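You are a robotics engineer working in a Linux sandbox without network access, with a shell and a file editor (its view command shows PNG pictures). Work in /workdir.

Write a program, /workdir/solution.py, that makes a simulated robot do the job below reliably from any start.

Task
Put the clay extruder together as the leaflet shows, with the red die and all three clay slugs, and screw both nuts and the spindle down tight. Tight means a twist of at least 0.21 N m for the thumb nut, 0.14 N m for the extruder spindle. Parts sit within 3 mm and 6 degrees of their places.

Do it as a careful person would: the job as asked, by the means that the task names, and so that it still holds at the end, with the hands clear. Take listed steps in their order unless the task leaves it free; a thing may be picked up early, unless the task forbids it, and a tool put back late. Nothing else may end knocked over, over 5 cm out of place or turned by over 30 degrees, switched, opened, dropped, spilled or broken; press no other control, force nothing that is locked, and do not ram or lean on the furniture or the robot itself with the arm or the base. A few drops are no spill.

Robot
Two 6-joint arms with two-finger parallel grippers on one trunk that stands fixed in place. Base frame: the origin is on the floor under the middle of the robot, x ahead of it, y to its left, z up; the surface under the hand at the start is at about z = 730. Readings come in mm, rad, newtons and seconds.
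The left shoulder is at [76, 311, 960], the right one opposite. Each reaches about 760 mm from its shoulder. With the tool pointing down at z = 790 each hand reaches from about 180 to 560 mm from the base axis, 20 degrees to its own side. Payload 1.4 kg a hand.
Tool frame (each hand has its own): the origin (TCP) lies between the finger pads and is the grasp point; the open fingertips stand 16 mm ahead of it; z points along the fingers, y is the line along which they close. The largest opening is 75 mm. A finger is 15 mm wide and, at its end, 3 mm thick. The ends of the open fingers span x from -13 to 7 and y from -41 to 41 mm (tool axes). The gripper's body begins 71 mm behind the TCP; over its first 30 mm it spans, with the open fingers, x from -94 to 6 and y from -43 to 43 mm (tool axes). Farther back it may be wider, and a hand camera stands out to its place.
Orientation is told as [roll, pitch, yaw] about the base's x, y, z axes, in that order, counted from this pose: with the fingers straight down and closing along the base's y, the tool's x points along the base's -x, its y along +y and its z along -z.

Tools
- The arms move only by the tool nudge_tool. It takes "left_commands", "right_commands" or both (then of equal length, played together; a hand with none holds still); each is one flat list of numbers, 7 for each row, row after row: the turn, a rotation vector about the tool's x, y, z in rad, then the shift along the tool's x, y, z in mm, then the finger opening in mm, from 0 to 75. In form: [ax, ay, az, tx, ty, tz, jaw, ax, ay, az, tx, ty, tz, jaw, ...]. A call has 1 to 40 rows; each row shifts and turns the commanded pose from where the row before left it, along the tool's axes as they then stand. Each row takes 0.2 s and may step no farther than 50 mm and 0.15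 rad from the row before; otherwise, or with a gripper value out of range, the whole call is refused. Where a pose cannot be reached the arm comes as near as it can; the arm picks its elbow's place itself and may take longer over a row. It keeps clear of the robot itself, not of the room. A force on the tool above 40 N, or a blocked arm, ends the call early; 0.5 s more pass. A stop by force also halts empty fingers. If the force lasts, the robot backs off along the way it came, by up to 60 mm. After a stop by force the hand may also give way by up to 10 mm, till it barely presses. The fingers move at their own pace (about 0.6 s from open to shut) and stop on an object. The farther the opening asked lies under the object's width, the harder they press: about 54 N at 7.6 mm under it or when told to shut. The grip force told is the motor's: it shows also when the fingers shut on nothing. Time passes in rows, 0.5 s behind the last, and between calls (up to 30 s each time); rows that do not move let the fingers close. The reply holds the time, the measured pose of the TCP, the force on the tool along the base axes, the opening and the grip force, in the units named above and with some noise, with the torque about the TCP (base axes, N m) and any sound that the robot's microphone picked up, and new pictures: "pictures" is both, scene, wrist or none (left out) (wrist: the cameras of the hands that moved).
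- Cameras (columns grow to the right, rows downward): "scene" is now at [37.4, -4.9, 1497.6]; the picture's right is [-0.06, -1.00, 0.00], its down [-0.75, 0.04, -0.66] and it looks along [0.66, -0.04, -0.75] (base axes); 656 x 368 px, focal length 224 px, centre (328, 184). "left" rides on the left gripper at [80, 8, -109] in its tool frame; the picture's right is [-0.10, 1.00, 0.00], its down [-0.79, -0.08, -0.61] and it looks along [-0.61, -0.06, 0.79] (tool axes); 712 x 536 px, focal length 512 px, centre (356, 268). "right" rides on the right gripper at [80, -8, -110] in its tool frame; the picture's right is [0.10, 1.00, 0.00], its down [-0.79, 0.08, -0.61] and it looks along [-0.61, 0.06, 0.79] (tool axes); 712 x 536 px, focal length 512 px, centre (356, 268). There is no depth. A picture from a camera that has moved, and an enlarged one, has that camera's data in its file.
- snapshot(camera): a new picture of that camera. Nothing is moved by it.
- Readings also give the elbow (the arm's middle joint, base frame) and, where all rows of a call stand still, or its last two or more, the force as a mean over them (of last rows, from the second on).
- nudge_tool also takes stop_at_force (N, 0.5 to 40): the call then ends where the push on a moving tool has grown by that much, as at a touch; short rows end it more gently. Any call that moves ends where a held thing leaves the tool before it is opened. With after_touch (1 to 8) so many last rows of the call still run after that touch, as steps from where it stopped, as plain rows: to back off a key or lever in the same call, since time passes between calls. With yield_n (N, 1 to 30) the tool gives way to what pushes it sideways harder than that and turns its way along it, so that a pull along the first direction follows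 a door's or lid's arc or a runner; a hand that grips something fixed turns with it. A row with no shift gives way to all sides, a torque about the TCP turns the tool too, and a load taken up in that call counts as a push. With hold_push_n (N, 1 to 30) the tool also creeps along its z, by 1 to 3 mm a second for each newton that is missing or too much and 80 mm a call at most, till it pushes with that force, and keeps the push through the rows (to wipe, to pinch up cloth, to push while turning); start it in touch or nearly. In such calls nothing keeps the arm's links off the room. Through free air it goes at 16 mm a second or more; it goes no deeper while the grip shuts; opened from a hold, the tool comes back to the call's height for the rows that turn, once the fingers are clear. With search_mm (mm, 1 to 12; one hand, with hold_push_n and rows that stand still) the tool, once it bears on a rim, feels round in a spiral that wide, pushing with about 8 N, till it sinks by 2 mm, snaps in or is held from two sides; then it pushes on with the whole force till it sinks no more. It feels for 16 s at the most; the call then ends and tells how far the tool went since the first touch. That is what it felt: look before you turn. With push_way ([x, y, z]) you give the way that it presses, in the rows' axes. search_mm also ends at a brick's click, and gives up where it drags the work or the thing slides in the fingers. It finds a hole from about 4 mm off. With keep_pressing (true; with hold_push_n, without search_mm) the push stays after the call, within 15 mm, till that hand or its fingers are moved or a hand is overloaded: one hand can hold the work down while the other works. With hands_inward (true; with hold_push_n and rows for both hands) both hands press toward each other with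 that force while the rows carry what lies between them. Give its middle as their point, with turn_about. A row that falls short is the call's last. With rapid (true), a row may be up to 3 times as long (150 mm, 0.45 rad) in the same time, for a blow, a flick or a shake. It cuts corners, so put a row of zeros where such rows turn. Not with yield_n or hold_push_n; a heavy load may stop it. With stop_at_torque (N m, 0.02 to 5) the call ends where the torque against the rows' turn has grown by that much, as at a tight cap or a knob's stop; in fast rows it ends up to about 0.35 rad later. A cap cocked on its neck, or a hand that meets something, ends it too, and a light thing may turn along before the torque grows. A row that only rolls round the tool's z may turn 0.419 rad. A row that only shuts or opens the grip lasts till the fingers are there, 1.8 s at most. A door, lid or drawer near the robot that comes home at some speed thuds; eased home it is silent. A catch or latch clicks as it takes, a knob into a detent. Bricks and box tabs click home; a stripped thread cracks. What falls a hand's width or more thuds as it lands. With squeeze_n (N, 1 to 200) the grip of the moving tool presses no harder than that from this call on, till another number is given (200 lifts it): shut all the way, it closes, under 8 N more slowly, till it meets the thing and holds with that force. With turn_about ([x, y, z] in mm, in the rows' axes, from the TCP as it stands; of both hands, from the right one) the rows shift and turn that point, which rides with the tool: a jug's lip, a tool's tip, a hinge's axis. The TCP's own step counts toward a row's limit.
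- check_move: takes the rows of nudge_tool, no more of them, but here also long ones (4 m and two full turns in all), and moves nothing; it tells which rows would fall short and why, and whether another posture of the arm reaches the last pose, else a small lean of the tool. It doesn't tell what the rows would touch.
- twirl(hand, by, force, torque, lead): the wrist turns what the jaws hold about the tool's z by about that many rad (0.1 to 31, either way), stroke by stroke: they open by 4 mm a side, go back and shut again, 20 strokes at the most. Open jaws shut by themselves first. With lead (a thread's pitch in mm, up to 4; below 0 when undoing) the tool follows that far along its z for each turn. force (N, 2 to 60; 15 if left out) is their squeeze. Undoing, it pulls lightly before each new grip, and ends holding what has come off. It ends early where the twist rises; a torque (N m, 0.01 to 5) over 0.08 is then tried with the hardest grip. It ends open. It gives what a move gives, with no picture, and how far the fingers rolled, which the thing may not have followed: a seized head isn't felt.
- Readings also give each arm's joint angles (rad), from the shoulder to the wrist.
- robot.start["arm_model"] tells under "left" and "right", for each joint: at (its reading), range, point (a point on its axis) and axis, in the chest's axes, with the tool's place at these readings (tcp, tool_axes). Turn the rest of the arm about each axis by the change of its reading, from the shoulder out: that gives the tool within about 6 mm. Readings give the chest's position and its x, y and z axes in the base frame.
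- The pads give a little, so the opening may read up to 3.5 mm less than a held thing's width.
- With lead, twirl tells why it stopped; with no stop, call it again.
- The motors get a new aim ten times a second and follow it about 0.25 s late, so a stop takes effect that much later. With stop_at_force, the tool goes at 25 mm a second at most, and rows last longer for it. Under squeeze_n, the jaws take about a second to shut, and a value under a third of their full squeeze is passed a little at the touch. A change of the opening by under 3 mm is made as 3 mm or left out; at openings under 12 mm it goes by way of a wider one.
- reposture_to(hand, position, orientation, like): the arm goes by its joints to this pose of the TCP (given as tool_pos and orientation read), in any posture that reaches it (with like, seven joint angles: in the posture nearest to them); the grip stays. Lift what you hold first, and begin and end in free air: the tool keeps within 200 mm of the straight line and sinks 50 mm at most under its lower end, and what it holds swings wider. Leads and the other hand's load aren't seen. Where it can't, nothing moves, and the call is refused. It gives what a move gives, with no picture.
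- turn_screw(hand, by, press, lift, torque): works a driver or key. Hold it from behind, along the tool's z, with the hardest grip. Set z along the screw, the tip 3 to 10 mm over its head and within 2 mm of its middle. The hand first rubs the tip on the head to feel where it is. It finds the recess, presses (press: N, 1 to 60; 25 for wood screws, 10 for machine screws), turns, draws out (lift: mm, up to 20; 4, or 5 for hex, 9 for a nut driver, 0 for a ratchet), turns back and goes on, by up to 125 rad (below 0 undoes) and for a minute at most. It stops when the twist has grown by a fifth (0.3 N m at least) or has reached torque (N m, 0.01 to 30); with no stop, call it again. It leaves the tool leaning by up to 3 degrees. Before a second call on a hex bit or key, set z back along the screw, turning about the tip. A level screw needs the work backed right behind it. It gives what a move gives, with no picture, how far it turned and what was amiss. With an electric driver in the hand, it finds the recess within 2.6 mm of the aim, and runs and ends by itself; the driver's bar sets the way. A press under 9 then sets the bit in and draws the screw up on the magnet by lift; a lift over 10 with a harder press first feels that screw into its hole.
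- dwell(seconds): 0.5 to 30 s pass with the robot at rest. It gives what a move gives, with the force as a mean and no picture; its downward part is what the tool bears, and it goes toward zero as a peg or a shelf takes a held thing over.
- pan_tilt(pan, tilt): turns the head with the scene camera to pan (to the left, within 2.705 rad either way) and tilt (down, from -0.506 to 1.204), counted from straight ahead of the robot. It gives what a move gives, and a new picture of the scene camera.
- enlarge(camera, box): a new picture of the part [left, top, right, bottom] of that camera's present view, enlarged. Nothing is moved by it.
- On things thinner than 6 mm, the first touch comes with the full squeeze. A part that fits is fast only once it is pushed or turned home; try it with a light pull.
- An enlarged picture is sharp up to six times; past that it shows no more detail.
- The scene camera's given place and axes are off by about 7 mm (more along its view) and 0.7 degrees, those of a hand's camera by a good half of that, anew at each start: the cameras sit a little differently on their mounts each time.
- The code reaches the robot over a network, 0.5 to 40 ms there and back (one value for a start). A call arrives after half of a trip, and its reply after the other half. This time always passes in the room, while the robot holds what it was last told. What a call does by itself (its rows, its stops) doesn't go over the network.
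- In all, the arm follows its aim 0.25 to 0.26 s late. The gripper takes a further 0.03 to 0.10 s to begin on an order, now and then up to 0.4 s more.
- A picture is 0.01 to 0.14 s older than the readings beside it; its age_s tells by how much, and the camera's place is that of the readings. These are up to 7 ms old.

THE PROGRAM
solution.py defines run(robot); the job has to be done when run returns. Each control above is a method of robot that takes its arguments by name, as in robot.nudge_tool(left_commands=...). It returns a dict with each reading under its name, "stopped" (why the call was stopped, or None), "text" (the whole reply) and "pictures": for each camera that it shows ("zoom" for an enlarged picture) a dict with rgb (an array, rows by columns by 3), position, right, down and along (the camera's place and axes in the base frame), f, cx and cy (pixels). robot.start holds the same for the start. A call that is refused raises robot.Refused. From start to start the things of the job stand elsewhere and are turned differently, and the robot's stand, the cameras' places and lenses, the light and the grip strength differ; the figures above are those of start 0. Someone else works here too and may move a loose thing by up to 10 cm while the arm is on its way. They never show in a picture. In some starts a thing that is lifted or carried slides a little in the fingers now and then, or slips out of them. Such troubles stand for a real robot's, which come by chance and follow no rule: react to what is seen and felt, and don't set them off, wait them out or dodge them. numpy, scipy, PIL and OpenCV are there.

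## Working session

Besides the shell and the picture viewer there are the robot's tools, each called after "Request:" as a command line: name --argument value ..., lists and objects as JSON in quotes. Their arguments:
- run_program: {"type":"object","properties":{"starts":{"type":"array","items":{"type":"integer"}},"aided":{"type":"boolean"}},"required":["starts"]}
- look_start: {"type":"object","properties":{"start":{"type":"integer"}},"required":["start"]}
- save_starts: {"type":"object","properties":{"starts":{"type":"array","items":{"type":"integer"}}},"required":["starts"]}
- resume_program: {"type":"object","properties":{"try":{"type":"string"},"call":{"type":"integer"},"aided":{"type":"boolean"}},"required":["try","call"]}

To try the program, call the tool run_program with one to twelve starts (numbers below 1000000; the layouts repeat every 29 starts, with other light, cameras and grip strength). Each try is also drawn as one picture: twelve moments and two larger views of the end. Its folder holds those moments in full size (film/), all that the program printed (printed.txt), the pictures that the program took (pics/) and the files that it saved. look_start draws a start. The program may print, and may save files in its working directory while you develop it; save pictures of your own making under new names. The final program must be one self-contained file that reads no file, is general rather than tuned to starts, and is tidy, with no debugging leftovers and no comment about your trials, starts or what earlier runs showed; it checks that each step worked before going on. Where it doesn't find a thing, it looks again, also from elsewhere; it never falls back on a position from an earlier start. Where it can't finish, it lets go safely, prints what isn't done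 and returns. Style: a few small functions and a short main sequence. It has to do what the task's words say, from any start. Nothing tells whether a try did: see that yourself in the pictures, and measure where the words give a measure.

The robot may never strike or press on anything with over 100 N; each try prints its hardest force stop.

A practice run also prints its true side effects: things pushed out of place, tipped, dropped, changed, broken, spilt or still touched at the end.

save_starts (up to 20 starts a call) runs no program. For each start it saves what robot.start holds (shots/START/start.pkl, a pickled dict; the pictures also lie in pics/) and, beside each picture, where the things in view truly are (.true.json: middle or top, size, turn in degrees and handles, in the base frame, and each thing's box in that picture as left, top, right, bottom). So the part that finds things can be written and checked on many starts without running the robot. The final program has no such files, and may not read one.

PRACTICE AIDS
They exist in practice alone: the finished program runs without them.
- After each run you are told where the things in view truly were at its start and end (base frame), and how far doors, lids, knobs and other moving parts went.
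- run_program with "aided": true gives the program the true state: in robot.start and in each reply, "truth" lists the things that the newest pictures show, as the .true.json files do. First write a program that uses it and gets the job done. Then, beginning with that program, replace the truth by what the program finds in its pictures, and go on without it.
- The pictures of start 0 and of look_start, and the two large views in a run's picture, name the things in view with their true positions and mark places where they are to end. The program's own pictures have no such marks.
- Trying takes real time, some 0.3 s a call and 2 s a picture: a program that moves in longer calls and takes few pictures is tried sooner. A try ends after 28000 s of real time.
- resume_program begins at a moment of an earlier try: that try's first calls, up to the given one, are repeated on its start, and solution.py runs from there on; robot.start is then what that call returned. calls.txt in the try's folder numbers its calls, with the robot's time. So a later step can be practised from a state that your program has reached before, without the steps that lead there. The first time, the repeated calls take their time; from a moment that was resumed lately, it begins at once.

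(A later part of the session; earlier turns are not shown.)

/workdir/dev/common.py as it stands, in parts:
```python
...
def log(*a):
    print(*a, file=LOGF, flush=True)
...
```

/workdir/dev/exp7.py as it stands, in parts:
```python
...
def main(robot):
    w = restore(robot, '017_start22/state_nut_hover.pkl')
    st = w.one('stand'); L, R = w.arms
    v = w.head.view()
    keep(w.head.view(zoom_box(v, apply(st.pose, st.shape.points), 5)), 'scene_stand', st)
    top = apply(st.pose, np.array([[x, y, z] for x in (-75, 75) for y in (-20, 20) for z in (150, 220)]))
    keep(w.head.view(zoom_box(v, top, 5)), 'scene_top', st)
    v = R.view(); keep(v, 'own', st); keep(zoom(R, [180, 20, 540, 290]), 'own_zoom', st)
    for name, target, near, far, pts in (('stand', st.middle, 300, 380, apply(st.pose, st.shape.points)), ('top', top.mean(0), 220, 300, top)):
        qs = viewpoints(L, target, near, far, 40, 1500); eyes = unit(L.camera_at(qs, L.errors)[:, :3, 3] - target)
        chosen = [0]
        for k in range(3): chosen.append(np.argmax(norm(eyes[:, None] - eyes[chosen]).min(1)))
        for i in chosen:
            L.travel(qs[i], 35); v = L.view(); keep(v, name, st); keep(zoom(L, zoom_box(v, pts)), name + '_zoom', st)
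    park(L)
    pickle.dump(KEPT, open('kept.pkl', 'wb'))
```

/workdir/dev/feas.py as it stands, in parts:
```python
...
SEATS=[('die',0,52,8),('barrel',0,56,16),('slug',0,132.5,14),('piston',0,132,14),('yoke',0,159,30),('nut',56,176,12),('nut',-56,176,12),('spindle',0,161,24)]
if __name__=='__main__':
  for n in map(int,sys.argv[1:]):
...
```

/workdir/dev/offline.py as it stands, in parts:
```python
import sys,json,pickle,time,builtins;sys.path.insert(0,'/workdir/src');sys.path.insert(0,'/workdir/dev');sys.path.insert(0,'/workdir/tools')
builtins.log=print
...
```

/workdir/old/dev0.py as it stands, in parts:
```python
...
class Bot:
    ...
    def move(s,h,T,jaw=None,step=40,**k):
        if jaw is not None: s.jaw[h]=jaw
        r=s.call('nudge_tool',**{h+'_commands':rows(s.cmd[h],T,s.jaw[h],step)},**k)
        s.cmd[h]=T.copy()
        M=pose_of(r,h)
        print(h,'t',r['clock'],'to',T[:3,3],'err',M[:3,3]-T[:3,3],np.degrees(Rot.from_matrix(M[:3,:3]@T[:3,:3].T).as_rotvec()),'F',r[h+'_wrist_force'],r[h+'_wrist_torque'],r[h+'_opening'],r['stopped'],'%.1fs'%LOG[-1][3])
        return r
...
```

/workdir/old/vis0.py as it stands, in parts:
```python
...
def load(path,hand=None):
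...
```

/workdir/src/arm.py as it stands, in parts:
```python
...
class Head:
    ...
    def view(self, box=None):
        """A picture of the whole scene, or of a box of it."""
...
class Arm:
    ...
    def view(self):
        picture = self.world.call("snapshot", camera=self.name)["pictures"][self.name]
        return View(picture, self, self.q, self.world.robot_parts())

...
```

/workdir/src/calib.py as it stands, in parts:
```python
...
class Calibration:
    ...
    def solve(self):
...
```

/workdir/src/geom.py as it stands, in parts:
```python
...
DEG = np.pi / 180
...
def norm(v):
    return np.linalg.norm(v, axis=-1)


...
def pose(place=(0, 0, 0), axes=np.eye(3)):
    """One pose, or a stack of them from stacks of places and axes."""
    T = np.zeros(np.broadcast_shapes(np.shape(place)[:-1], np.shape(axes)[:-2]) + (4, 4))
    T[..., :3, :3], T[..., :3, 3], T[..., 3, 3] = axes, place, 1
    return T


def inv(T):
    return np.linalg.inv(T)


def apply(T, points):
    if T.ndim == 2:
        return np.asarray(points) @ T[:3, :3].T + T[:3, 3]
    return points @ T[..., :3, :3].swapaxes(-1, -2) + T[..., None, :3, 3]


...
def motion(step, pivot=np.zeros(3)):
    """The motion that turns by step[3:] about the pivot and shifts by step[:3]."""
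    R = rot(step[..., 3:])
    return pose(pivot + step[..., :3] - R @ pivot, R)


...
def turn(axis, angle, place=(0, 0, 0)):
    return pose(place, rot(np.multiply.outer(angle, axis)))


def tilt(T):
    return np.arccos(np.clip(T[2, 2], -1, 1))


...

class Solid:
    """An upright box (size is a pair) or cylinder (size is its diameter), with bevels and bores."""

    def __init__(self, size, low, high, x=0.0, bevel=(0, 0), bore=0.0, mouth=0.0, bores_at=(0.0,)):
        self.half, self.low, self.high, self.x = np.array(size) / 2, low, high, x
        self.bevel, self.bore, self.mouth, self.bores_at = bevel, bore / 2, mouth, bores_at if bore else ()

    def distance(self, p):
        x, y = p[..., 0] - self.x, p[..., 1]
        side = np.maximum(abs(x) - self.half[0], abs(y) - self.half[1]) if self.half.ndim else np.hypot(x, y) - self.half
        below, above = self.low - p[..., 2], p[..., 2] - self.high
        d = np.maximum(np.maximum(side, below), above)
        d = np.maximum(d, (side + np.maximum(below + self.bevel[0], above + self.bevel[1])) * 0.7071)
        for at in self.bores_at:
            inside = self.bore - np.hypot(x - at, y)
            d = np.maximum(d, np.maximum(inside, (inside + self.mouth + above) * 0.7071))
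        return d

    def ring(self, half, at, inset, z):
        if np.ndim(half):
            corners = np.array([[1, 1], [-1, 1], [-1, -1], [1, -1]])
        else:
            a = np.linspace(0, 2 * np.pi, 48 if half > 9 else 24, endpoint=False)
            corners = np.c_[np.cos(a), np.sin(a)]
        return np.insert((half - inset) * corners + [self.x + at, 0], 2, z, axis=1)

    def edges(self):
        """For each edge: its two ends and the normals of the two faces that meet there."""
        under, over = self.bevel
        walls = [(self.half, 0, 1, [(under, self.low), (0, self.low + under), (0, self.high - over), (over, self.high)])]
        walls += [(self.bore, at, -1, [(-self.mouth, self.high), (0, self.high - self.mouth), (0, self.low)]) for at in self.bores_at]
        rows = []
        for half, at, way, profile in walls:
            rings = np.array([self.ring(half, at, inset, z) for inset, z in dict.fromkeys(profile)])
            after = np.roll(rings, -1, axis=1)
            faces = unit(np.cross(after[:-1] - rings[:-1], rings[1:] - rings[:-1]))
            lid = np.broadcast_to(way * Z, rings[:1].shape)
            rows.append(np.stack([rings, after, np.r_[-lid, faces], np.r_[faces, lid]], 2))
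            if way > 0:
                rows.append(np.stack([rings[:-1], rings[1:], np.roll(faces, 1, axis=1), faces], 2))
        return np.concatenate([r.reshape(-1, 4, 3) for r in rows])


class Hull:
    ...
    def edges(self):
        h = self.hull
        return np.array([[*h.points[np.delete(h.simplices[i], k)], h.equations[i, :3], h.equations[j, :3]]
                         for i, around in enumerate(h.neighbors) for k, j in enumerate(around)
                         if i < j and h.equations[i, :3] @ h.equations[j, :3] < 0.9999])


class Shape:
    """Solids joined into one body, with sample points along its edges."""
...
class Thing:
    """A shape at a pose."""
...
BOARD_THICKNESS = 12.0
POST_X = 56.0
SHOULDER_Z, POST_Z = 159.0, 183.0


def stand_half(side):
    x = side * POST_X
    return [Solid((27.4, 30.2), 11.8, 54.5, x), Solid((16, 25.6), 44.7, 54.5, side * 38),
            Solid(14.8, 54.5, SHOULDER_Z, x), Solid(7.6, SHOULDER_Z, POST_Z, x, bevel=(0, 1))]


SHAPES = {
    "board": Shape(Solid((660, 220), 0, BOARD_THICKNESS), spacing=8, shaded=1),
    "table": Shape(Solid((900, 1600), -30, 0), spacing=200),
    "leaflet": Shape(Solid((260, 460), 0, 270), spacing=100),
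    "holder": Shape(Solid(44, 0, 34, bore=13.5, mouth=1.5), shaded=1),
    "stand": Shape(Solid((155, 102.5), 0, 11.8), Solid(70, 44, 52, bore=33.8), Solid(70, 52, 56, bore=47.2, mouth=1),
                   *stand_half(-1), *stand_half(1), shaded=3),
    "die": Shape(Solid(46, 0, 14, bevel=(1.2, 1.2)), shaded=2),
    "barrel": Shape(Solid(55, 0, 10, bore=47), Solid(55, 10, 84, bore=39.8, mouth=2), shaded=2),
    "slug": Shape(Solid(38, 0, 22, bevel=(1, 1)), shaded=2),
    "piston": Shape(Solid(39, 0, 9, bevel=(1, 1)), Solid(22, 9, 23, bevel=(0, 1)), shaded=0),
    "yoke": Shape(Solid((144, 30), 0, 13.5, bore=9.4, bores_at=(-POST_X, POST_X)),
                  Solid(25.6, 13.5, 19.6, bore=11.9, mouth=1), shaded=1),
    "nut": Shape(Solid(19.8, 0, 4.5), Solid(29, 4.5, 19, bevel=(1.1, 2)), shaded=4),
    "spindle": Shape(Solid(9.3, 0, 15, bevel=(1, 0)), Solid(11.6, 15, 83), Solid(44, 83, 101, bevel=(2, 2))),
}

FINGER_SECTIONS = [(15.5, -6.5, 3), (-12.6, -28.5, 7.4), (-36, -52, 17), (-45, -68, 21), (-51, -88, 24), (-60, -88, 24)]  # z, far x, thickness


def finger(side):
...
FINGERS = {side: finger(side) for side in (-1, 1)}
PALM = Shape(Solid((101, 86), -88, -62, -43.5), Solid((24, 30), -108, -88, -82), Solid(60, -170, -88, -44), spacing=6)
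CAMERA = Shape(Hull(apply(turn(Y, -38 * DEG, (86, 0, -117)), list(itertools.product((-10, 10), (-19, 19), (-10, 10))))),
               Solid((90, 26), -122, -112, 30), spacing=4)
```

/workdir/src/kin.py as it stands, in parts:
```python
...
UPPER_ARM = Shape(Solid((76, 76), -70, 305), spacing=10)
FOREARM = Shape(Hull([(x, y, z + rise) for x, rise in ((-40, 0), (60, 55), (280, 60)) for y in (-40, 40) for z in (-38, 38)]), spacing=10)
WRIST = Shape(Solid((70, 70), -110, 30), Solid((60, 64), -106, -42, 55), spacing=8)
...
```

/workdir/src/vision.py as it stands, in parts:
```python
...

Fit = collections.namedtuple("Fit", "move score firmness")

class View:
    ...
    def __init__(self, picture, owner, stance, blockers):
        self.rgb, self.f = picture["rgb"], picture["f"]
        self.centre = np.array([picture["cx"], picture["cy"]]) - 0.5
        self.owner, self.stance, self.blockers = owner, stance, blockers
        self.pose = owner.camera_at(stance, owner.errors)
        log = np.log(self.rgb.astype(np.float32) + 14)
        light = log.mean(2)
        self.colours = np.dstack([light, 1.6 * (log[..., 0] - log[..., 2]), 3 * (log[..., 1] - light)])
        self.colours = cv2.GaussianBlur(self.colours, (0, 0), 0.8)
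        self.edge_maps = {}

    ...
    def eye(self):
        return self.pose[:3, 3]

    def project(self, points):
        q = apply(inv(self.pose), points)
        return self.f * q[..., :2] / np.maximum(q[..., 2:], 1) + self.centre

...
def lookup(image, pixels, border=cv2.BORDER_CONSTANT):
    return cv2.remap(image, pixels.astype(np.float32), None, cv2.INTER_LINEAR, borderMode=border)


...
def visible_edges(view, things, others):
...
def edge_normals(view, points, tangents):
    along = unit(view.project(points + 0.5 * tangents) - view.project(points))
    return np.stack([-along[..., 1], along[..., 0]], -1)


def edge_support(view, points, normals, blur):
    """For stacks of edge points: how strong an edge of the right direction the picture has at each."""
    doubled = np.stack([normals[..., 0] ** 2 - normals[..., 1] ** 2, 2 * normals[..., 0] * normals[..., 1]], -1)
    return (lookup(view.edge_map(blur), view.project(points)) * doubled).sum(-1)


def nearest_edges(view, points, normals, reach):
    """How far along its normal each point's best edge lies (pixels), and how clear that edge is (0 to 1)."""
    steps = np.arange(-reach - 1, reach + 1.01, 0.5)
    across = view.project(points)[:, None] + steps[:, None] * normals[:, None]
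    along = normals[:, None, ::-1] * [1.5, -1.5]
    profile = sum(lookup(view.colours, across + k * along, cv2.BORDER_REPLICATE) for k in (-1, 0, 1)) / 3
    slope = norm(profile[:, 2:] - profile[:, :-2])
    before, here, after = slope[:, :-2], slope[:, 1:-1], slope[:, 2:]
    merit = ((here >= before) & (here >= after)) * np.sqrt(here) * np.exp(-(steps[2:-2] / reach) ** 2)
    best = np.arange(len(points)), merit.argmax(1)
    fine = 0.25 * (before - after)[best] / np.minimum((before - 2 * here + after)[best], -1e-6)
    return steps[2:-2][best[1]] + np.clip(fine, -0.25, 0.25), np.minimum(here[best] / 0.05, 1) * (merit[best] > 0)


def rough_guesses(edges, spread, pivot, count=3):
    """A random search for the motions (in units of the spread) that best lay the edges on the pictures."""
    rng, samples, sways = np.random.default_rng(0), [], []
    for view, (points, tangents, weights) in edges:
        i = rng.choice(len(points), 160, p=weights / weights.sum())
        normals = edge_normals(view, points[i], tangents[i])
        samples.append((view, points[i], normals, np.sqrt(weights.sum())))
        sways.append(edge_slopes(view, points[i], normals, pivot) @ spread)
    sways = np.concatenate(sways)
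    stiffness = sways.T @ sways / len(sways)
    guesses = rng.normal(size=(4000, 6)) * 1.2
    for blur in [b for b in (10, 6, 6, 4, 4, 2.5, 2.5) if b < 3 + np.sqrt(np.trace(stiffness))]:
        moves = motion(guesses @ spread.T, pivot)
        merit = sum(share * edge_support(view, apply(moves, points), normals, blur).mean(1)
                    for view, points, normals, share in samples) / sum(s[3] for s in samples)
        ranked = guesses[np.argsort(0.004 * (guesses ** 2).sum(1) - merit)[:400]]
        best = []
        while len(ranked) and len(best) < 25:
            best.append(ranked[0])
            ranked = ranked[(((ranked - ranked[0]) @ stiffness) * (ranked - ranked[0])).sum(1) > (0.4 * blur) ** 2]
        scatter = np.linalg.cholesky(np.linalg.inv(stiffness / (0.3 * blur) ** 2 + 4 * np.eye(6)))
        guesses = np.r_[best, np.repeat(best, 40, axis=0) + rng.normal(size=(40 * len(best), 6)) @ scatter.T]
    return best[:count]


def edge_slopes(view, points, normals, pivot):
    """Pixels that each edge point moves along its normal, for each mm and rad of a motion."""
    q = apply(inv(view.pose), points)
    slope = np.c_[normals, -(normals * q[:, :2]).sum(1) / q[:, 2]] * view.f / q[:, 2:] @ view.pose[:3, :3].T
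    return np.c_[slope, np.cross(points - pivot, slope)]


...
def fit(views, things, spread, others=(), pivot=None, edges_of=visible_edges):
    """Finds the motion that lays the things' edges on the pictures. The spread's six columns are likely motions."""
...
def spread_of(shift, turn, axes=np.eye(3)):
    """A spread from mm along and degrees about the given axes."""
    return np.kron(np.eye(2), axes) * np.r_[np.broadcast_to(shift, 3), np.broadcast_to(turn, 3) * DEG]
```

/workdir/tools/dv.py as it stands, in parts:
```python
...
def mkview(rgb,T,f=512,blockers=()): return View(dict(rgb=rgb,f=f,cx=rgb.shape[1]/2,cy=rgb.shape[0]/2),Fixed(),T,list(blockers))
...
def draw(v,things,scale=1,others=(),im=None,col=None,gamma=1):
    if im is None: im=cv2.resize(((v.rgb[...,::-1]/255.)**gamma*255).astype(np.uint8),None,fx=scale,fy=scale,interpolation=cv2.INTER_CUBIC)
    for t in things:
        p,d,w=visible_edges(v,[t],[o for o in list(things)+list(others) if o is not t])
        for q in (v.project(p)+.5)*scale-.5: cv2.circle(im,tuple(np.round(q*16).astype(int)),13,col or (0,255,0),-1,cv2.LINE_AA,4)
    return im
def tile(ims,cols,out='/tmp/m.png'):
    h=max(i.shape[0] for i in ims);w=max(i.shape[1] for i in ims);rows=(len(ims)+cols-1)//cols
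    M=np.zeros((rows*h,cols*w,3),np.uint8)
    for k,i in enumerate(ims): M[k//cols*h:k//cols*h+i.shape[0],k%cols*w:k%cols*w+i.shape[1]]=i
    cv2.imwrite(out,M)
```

View /tmp/m.png

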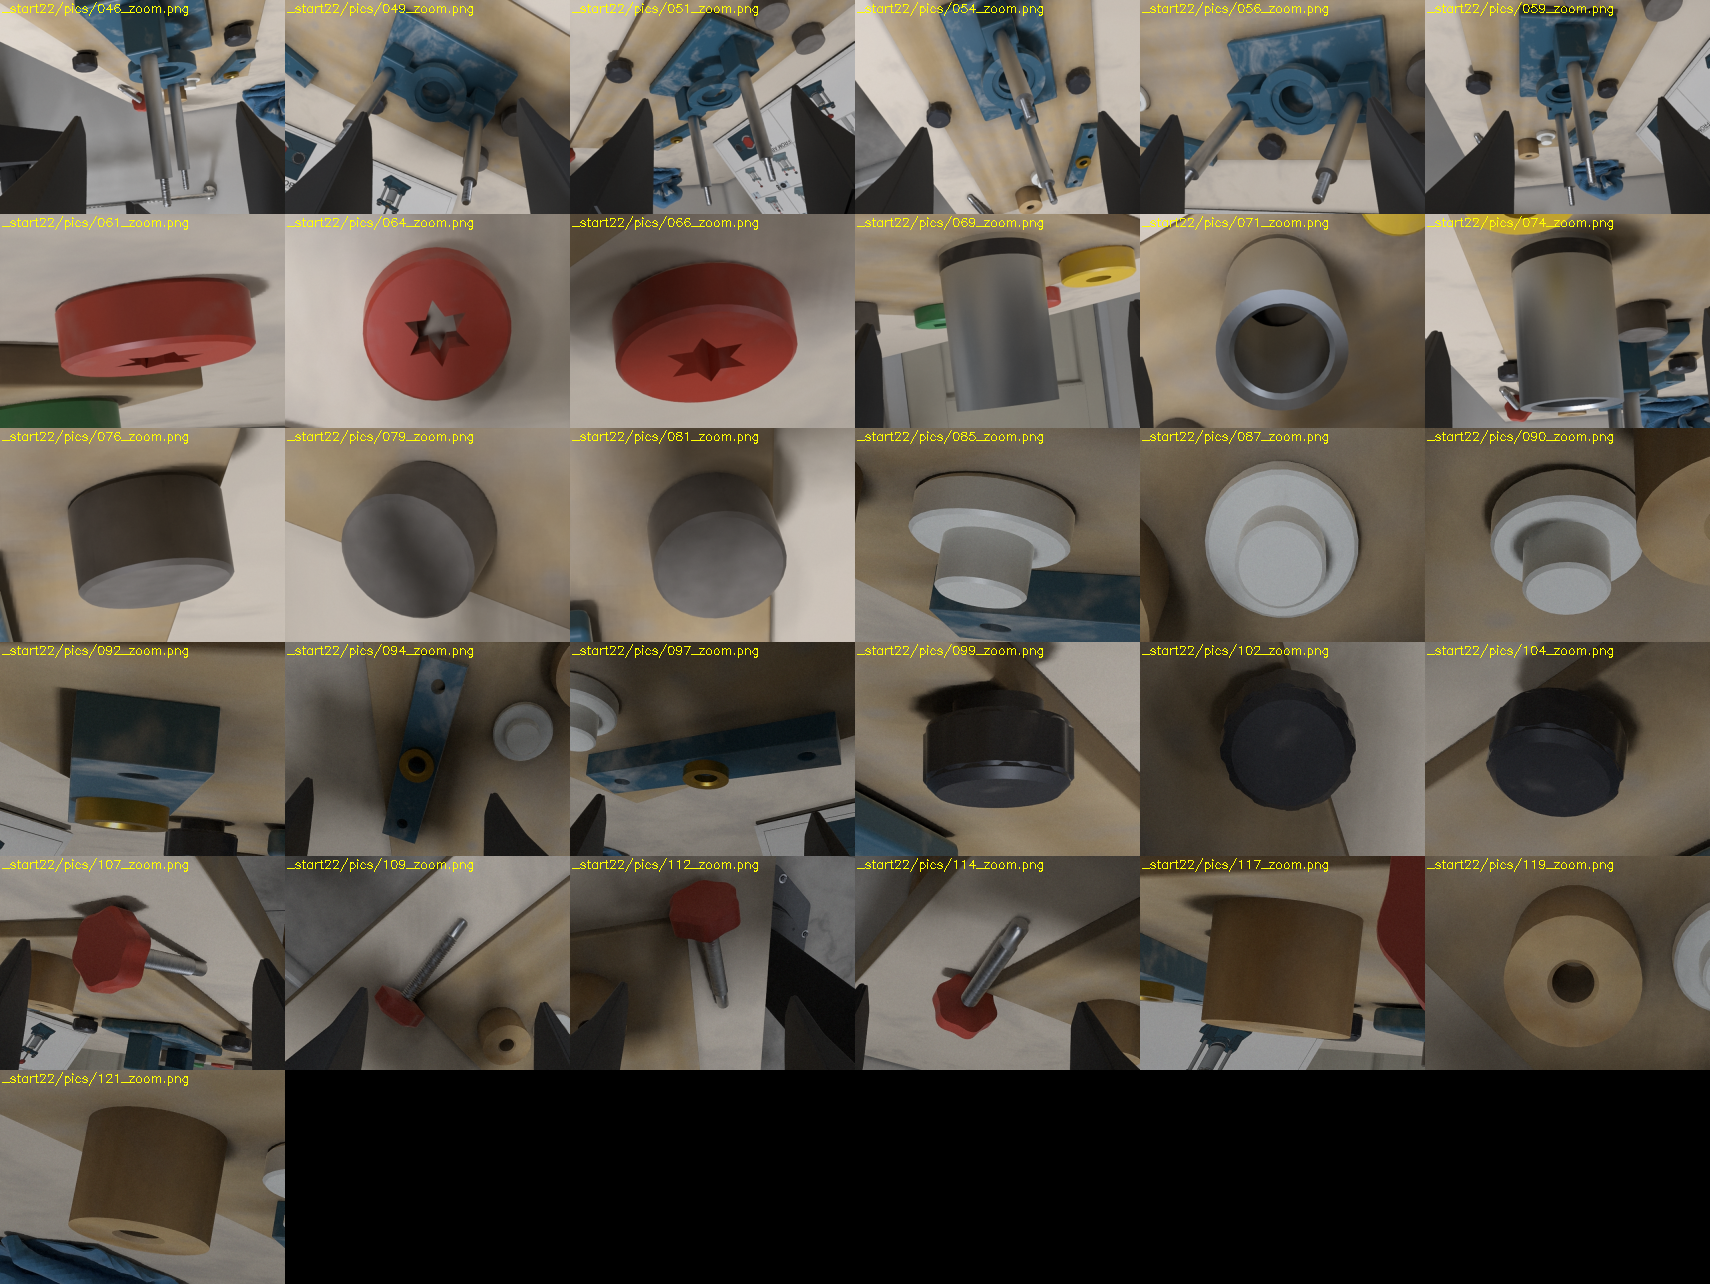

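```bash
cd /workdir && python - <<'E'
s=open('src/vision.py').read()
a=s.index('def nearest_edges');b=s.index('def rough_guesses')
s=s[:a]+'''def nearest_edges(view, points, normals, reach):
    """How far along its normal each point's best edge lies (pixels), and how clear that edge is (0 to 1)."""
    steps = np.arange(-reach - 1, reach + 1.01, 0.5)
    across = view.project(points)[:, None] + steps[:, None] * normals[:, None]
    along = normals[:, None, ::-1] * [1.5, -1.5]
    profile = sum(lookup(view.smooth, across + k * along, cv2.BORDER_REPLICATE) for k in (-1, 0, 1)) / 3
    rise = profile[:, 2:] - profile[:, :-2]
    contrast, slope = norm(rise / profile[:, 1:-1] @ OPPONENTS), norm(rise @ OPPONENTS)
    before, here, after = slope[:, :-2], slope[:, 1:-1], slope[:, 2:]
    merit = ((here >= before) & (here >= after)) * np.sqrt(contrast[:, 1:-1]) * np.exp(-(steps[2:-2] / reach) ** 2)
    best = np.arange(len(points)), merit.argmax(1)
    fine = 0.25 * (before - after)[best] / np.minimum((before - 2 * here + after)[best], -1e-6)
    return steps[2:-2][best[1]] + np.clip(fine, -0.25, 0.25), np.minimum(contrast[:, 1:-1][best] / 0.05, 1) * (merit[best] > 0)


'''+s[b:]
s=s.replace('''        log = np.log(self.rgb.astype(np.float32) + 14)
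        light = log.mean(2)
        self.colours = np.dstack([light, 1.6 * (log[..., 0] - log[..., 2]), 3 * (log[..., 1] - light)])
        self.colours = cv2.GaussianBlur(self.colours, (0, 0), 0.8)
''','''        self.smooth = cv2.GaussianBlur(self.rgb.astype(np.float32) + 14, (0, 0), 0.8)
        self.colours = np.log(self.smooth) @ OPPONENTS
''')
s=s.replace('''Fit = collections''','''OPPONENTS = np.array([[1 / 3, 1.6, -1], [1 / 3, 0, 2], [1 / 3, -1.6, -1]], np.float32)  # RGB to light, red-blue, green-purple
Fit = collections''')
open('src/vision.py','w').write(s)
E
cat > tools/dims3.py <<'E'
import sys;sys.path.insert(0,'/workdir/tools')
from dv import *
import geom
P=dict(bx=155,by=103,bh=12,kx=27.4,ky=30.2,kh=55,rd=70,r0=44.5,r1=57,r2=53,rb=33.8,sb=47.2,px=56,pd=14.8,ps=160,td=7.8,tz=181.5,ld=6.5,gy=25.6,g0=45,
 dd=46,dh=14,db=1.2, Bd=55,Bh=84,Bb=39.8,Bm=2,B0=10, sd=38,sh=22,sv=1, Pd=39,P1=9,Pb=22,Ph=23,Pv=1,Pw=1, yl=144,yw=30,yh=14,yb=9.4,ud=25.6,uh=20,ub=11.9,um=1,
 nc=19.8,n1=4.5,nd=29.4,nh=19,nv=1.1,nw=2, hd=44,hh=34,hb=13.5,hm=1.5)
FIX=('bh','dd','Bd','sd','Pd','yl','nh','hd')
def shapes(p,k):
    g=type('p',(),p)
    if k=='stand':
        half=lambda s:[Solid((g.kx,g.ky),g.bh,g.kh,s*g.px),Solid((16,g.gy),g.g0,g.kh,s*38),Solid(g.pd,g.kh,g.ps,s*g.px),Solid(g.td,g.ps,g.tz,s*g.px),Solid(g.ld,g.tz,184,s*g.px,bevel=(0,.7))]
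        return Shape(Solid((g.bx,g.by),0,g.bh),Solid(g.rd,g.r0,g.r2,bore=g.rb),Solid(g.rd,g.r2,g.r1,bore=g.sb,mouth=1),*half(-1),*half(1),shaded=3)
    return dict(die=lambda:Shape(Solid(g.dd,0,g.dh,bevel=(g.db,g.db)),shaded=2),
      barrel=lambda:Shape(Solid(g.Bd,0,g.B0,bore=47),Solid(g.Bd,g.B0,g.Bh,bore=g.Bb,mouth=g.Bm),shaded=2),
      slug=lambda:Shape(Solid(g.sd,0,g.sh,bevel=(g.sv,g.sv)),shaded=2),
      piston=lambda:Shape(Solid(g.Pd,0,g.P1,bevel=(g.Pv,g.Pv)),Solid(g.Pb,g.P1,g.Ph,bevel=(0,g.Pw))),
      yoke=lambda:Shape(Solid((g.yl,g.yw),0,g.yh,bore=g.yb,bores_at=(-g.px,g.px)),Solid(g.ud,g.yh,g.uh,bore=g.ub,mouth=g.um),shaded=1),
      nut=lambda:Shape(Solid(g.nc,0,g.n1),Solid(g.nd,g.n1,g.nh,bevel=(g.nv,g.nw))),
      holder=lambda:Shape(Solid(g.hd,0,g.hh,bore=g.hb,mouth=g.hm),shaded=1))[k]()
RB=[UPPER_ARM,FOREARM,WRIST,FINGERS[-1],FINGERS[1],PALM,CAMERA]*2
def kept(run):
    out=[]
    for tag,rgb,f,c,T,bl,th in pickle.load(open(f'runs/{run}/kept.pkl','rb')):
        v=mkview(rgb,T,f,[Thing('robot',b,s) for b,s in zip(bl,RB)]);v.centre=c;out.append((tag,v,th))
    return out
if __name__=='__main__':
  pairs=[[v,tag,T,[]] for tag,v,T in kept('020_start22') if tag!='spindle']
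  for tag,v,T in kept('018_start22'):
    if 'zoom' in tag or 'scene' in tag:
        m={k:Thing(k,T@pose((0,0,z))) for k,z in(('stand',0),('barrel',57),('piston',133),('yoke',160))}
        v.pose=inv(fit([v],list(m.values()),spread_of(3,.5)).move)@v.pose
        for k in ('stand','yoke'): pairs.append([v,k,m[k].pose,[t for t in m.values() if t.kind!=k]])
        if tag=='own_zoom': pairs.append([v,'nut',pose((472,-87,934.5)),[]])
  for pr in pairs:
    v,k,T,o=pr;f=fit([v],[Thing(k,T,shapes(P,k))],spread_of(1 if o else 4,.5 if o else 1.5),o);pr[2]=f.move@T;pr.append(f.score)
  print([(k,round(s,2)) for v,k,T,o,s in pairs]);pairs=[p for p in pairs if p[4]>.45]
  keys=[k for k in P if k not in FIX]
  for it,reach in enumerate((5,5,4,4,3,3,3,3)):
    H=np.eye(len(keys))*20;b=np.zeros(len(keys))
    for kind in set(p[1] for p in pairs):
        S=shapes(P,kind);D=[]
        for q in keys:
            d=shapes({**P,q:P[q]+1e-4},kind).points
            D.append((d-S.points)*1e4 if len(d)==len(S.points) else 0*S.points)
        D=np.array(D)
        for pr in [p for p in pairs if p[1]==kind]:
            v,k,T,o,_=pr;th=Thing(k,T,S,resting=not o and T[2,3]<800);r=reach*max(1,v.f/1400)
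            pts,tan,wt=visible_edges(v,[th],o);loc=apply(inv(T),pts);i=np.array([norm(S.points-x).argmin() for x in loc])
            n=edge_normals(v,pts,tan);off,cl=nearest_edges(v,pts,n,np.ceil(r));J=edge_slopes(v,pts,n,th.middle)
            Jd=((D[:,i]@T[:3,:3].T)*J[:,:3]).sum(2).T;u=cl*wt/(1+(off/(r*.35))**2)**2/max(1,v.f/1400)**2
            A=J.T@(J*u[:,None])+np.diag([.01]*3+[300]*3);pr[2]=motion(np.linalg.solve(A,J.T@(u*off)),th.middle)@T
            Jd=Jd-J@np.linalg.solve(A,J.T@(Jd*u[:,None]));H+=Jd.T@(Jd*u[:,None]);b+=Jd.T@(u*off)
    x=np.linalg.solve(H,b)
    for q,d in zip(keys,x): P[q]=max(P[q]+d,.01)
  print({k:round(float(v),2) for k,v in P.items()})
  for v,k,T,o,s in pairs:
    if not o: print(k,T[:3,3],end='; ')
  pickle.dump([(k,draw(v,[Thing(k,T,shapes(P,k))],others=o,gamma=.6)) for v,k,T,o,s in pairs],open('/tmp/ims.pkl','wb'))
E
time OMP_NUM_THREADS=1 python tools/dims3.py
```

```text
[('stand', np.float64(0.74)), ('stand', np.float64(0.77)), ('stand', np.float64(0.76)), ('stand', np.float64(0.82)), ('stand', np.float64(0.8)), ('stand', np.float64(0.75)), ('die', np.float64(0.99)), ('die', np.float64(0.97)), ('die', np.float64(0.99)), ('barrel', np.float64(0.97)), ('barrel', np.float64(0.89)), ('barrel', np.float64(0.93)), ('slug', np.float64(0.99)), ('slug', np.float64(0.98)), ('slug', np.float64(0.98)), ('piston', np.float64(0.77)), ('piston', np.float64(0.92)), ('piston', np.float64(0.85)), ('yoke', np.float64(0.95)), ('yoke', np.float64(0.87)), ('yoke', np.float64(0.89)), ('nut', np.float64(0.89)), ('nut', np.float64(0.77)), ('nut', np.float64(0.85)), ('holder', np.float64(0.96)), ('holder', np.float64(0.98)), ('holder', np.float64(0.99)), ('stand', np.float64(0.81)), ('yoke', np.float64(0.85)), ('stand', np.float64(0.84)), ('yoke', np.float64(0.84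)), ('stand', np.float64(0.86)), ('yoke', np.float64(0.9)), ('nut', np.float64(0.86)), ('stand', np.float64(0.76)), ('yoke', np.float64(0.81)), ('stand', np.float64(0.53)), ('yoke', np.float64(0.91)), ('stand', np.float64(0.79)), ('yoke', np.float64(0.87)), ('stand', np.float64(0.65)), ('yoke', np.float64(0.85)), ('stand', np.float64(0.89)), ('yoke', np.float64(0.87)), ('stand', np.float64(0.87)), ('yoke', np.float64(0.82)), ('stand', np.float64(0.94)), ('yoke', np.float64(0.9)), ('stand', np.float64(0.85)), ('yoke', np.float64(0.83))]
{'bx': 155.59, 'by': 103.41, 'bh': 12.0, 'kx': 26.96, 'ky': 31.07, 'kh': 55.72, 'rd': 70.0, 'r0': 44.95, 'r1': 56.85, 'r2': 52.99, 'rb': 33.69, 'sb': 47.02, 'px': 56.03, 'pd': 14.89, 'ps': 159.92, 'td': 7.8, 'tz': 181.85, 'ld': 6.68, 'gy': 25.75, 'g0': 45.74, 'dd': 46.0, 'dh': 14.07, 'db': 1.21, 'Bd': 55.0, 'Bh': 83.86, 'Bb': 39.9, 'Bm': 1.86, 'B0': 9.47, 'sd': 38.0, 'sh': 22.03, 'sv': 1.11, 'Pd': 39.0, 'P1': 9.48, 'Pb': 22.11, 'Ph': 22.61, 'Pv': 0.95, 'Pw': 0.88, 'yl': 144.0, 'yw': 29.81, 'yh': 13.53, 'yb': 9.28, 'ud': 25.93, 'uh': 19.74, 'ub': 13.3, 'um': 1.19, 'nc': 19.34, 'n1': 4.62, 'nd': 29.75, 'nh': 19.0, 'nv': 0.8, 'nw': 1.8, 'hd': 44.0, 'hh': 34.04, 'hb': 13.57, 'hm': 1.5}
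stand [469.65 -35.34 743.21]; stand [469.4  -35.96 742.9 ]; stand [470.1  -35.22 741.61]; stand [469.49 -35.27 742.55]; stand [470.08 -35.41 743.55]; stand [469.97 -34.48 742.76]; die [515.01 347.27 731.22]; die [516.04 346.61 733.12]; die [516.71 344.26 731.79]; barrel [411.11 180.77 742.04]; barrel [411.32 181.39 743.27]; barrel [411.3  183.36 742.56]; slug [562.31  67.32 743.08]; slug [561.84  64.83 743.88]; slug [561.56  65.52 744.15]; piston [ 471.76 -282.73  742.1 ]; piston [ 470.83 -280.77  742.21]; piston [ 471.55 -279.88  742.95]; yoke [ 543.9  -261.4   744.48]; yoke [ 545.91 -262.56  743.  ]; yoke [ 544.81 -261.31  743.25]; nut [364.3  -79.97 740.95]; nut [362.29 -84.02 744.14]; nut [360.3  -80.14 743.46]; holder [ 434.85 -320.26  742.7 ]; holder [ 434.09 -321.45  742.36]; holder [ 434.75 -322.1   741.94]; nut [471.17 -86.63 935.63]; 
real	0m32.510s
user	0m31.190s
sys	0m1.531s
```

```bash
cd /workdir && python - <<'E'
s=open('src/geom.py').read()
a=s.index('class Solid:');b=s.index('    def edges(self):')
s=s[:a]+'''class Solid:
    """An upright box (size is a pair) or cylinder (size is its diameter), with bevels, bores or six flutes."""

    def __init__(self, size, low, high, x=0.0, bevel=(0, 0), bore=0.0, mouth=0.0, bores_at=(0.0,), flutes=0.0):
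        self.half, self.low, self.high, self.x, self.flutes = np.array(size) / 2, low, high, x, flutes
        self.bevel, self.bore, self.mouth, self.bores_at = bevel, bore / 2, mouth, bores_at if bore else ()

    def distance(self, p):
        x, y = p[..., 0] - self.x, p[..., 1]
        side = np.maximum(abs(x) - self.half[0], abs(y) - self.half[1]) if self.half.ndim else np.hypot(x, y) - self.half
        if self.flutes:
            side = side + self.flutes * np.sin(3 * np.arctan2(y, x)) ** 2
        below, above = self.low - p[..., 2], p[..., 2] - self.high
        d = np.maximum(np.maximum(side, below), above)
        d = np.maximum(d, (side + np.maximum(below + self.bevel[0], above + self.bevel[1])) * 0.7071)
        for at in self.bores_at:
            inside = self.bore - np.hypot(x - at, y)
            d = np.maximum(d, np.maximum(inside, (inside + self.mouth + above) * 0.7071))
        return d

    def ring(self, half, at, inset, z):
        if np.ndim(half):
            corners = (half - inset) * [[1, 1], [-1, 1], [-1, -1], [1, -1]]
        else:
            a = np.linspace(0, 2 * np.pi, 48 if half > 9 else 24, endpoint=False)[:, None]
            corners = (half - inset - self.flutes * np.sin(3 * a) ** 2) * np.c_[np.cos(a), np.sin(a)]
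        return np.insert(corners + [self.x + at, 0], 2, z, axis=1)

'''+s[b:]
a=s.index('SHOULDER_Z, POST_Z');b=s.index('FINGER_SECTIONS =')
s=s[:a]+'''

def stand_half(side):
    x = side * POST_X
    return [Solid((27, 31), 12, 55.7, x), Solid((16, 25.8), 45.7, 55.7, side * 38), Solid(15, 55.7, 160, x),
            Solid(7.8, 160, 182, x), Solid(6.7, 182, 184, x, bevel=(0, 0.7))]


SHAPES = {
    "board": Shape(Solid((660, 220), 0, BOARD_THICKNESS), spacing=8, shaded=1),
    "table": Shape(Solid((900, 1600), -30, 0), spacing=200),
    "leaflet": Shape(Solid((260, 460), 0, 270), spacing=100),
    "holder": Shape(Solid(44, 0, 34, bore=13.5, mouth=1.5), shaded=1),
    "stand": Shape(Solid((155.6, 103.4), 0, 12), Solid(70, 45, 53, bore=33.8), Solid(70, 53, 57, bore=47, mouth=1),
                   *stand_half(-1), *stand_half(1), shaded=3),
    "die": Shape(Solid(46, 0, 14, bevel=(1.2, 1.2)), shaded=2),
    "barrel": Shape(Solid(55, 0, 10, bore=47), Solid(55, 10, 84, bore=40, mouth=1.9), shaded=2),
    "slug": Shape(Solid(38, 0, 22, bevel=(1.1, 1.1)), shaded=2),
    "piston": Shape(Solid(39, 0, 10, bevel=(1, 1)), Solid(22, 10, 23, bevel=(0, 1)), shaded=1.5),
    "yoke": Shape(Solid((144, 29.8), 0.2, 13.9, bore=9.3, bores_at=(-POST_X, POST_X)),
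                  Solid(26, 13.9, 20, bore=13.2, mouth=1.2), shaded=1),
    "nut": Shape(Solid(19.6, 0, 4.7), Solid(29.7, 4.7, 19, bevel=(0.9, 1.8)), shaded=4),
    "spindle": Shape(Solid(9.3, 0, 15, bevel=(1, 0)), Solid(11.6, 15, 83), Solid(46, 83, 101, bevel=(2, 2), flutes=5)),
}

'''+s[b:]
open('src/geom.py','w').write(s)
E
cat > tools/dims4.py <<'E'
import sys;sys.path.insert(0,'/workdir/tools')
from dims3 import *
P=dict(td=9.3,t1=15,d=11.6,k0=83,kd=46,fl=5,b0=2,b1=2,tb=1)
def sh(p):
    g=type('p',(),p);return Shape(Solid(g.td,0,g.t1,bevel=(g.tb,0)),Solid(g.d,g.t1,g.k0),Solid(g.kd,g.k0,101,bevel=(g.b0,g.b1),flutes=g.fl))
V=[v for tag,v,T in kept('020_start22') if tag=='spindle']
best=None
for hd in range(0,360,20):
  for roll in (0,20,40):
    T=turn(Z,hd*DEG,(343,-333,745))@turn(Y,78*DEG)@turn(Z,roll*DEG,(0,0,-50.5))
    s=sum(edge_support(v,p[None],edge_normals(v,p,d)[None],10).mean() for v in V for p,d,w in [visible_edges(v,[Thing('spindle',T)],[])])
    if best is None or s>best[0]: best=(s,hd,roll,T)
print(best[:3]);T=best[3]
f=max((fit(V,[Thing('spindle',T@turn(Z,r*DEG))],spread_of(3,[5,5,8],T[:3,:3]))._replace(firmness=r) for r in (0,20,40)),key=lambda f:f.score);T=f.move@T@turn(Z,f.firmness*DEG);print(f.score,T)
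Ts=[fit([v],[Thing('spindle',T)],spread_of(2,1.5)).move@T for v in V];keys=list(P)
for reach in (6,6,5,5,4,4,3,3,3,3):
    H=np.eye(len(keys))*5;b=np.zeros(len(keys));S=sh(P)
    D=np.array([(d-S.points)*1e4 if len(d)==len(S.points) else 0*S.points for d in [sh({**P,q:P[q]+1e-4}).points for q in keys]])
    for j,(v,T) in enumerate(zip(V,Ts)):
        th=Thing('spindle',T,S);pts,tan,wt=visible_edges(v,[th],[]);i=np.array([norm(S.points-x).argmin() for x in apply(inv(T),pts)])
        n=edge_normals(v,pts,tan);off,cl=nearest_edges(v,pts,n,reach);J=edge_slopes(v,pts,n,th.middle)
        Jd=((D[:,i]@T[:3,:3].T)*J[:,:3]).sum(2).T;u=cl*wt/(1+(off/(reach*.35))**2)**2
        A=J.T@(J*u[:,None])+np.diag([.01]*3+[300]*3);Ts[j]=motion(np.linalg.solve(A,J.T@(u*off)),th.middle)@T
        Jd=Jd-J@np.linalg.solve(A,J.T@(Jd*u[:,None]));H+=Jd.T@(Jd*u[:,None]);b+=Jd.T@(u*off)
    for q,d in zip(keys,np.linalg.solve(H,b)): P[q]=max(P[q]+d,.01)
print({k:round(float(v),2) for k,v in P.items()})
for T in Ts: print(apply(T,[0,0,50.5]),tilt(T)/DEG,T[2,:2],apply(T,sh(P).points)[:,2].min())
tile([cv2.resize(draw(v,[Thing('spindle',T,sh(P))],gamma=.6),None,fx=.8,fy=.8) for v,T in zip(V,Ts)],2)
E
OMP_NUM_THREADS=1 python tools/dims4.py
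```

```text
(np.float64(2.0658423924418186), 280, 40)
0.6097007313788732 [[   0.68    0.7     0.2   330.98]
 [  -0.03    0.3    -0.95 -285.8 ]
 [  -0.73    0.65    0.22  733.74]
 [   0.      0.      0.      1.  ]]
{'td': 9.86, 't1': 15.04, 'd': 11.89, 'k0': 85.61, 'kd': 45.69, 'fl': 2.75, 'b0': 0.69, 'b1': 3.04, 'tb': 1.0}
[ 341.44 -334.84  745.59] 77.9726320439066 [-0.72  0.66] 730.51730165974
[ 341.37 -334.67  743.9 ] 78.31347115094309 [-0.72  0.67] 729.1104558598521
[ 341.49 -334.67  745.88] 76.94620595844047 [-0.73  0.65] 729.9546813563392
[ 340.2  -333.    745.75] 77.57786640903215 [-0.72  0.65] 730.3398838683809
```

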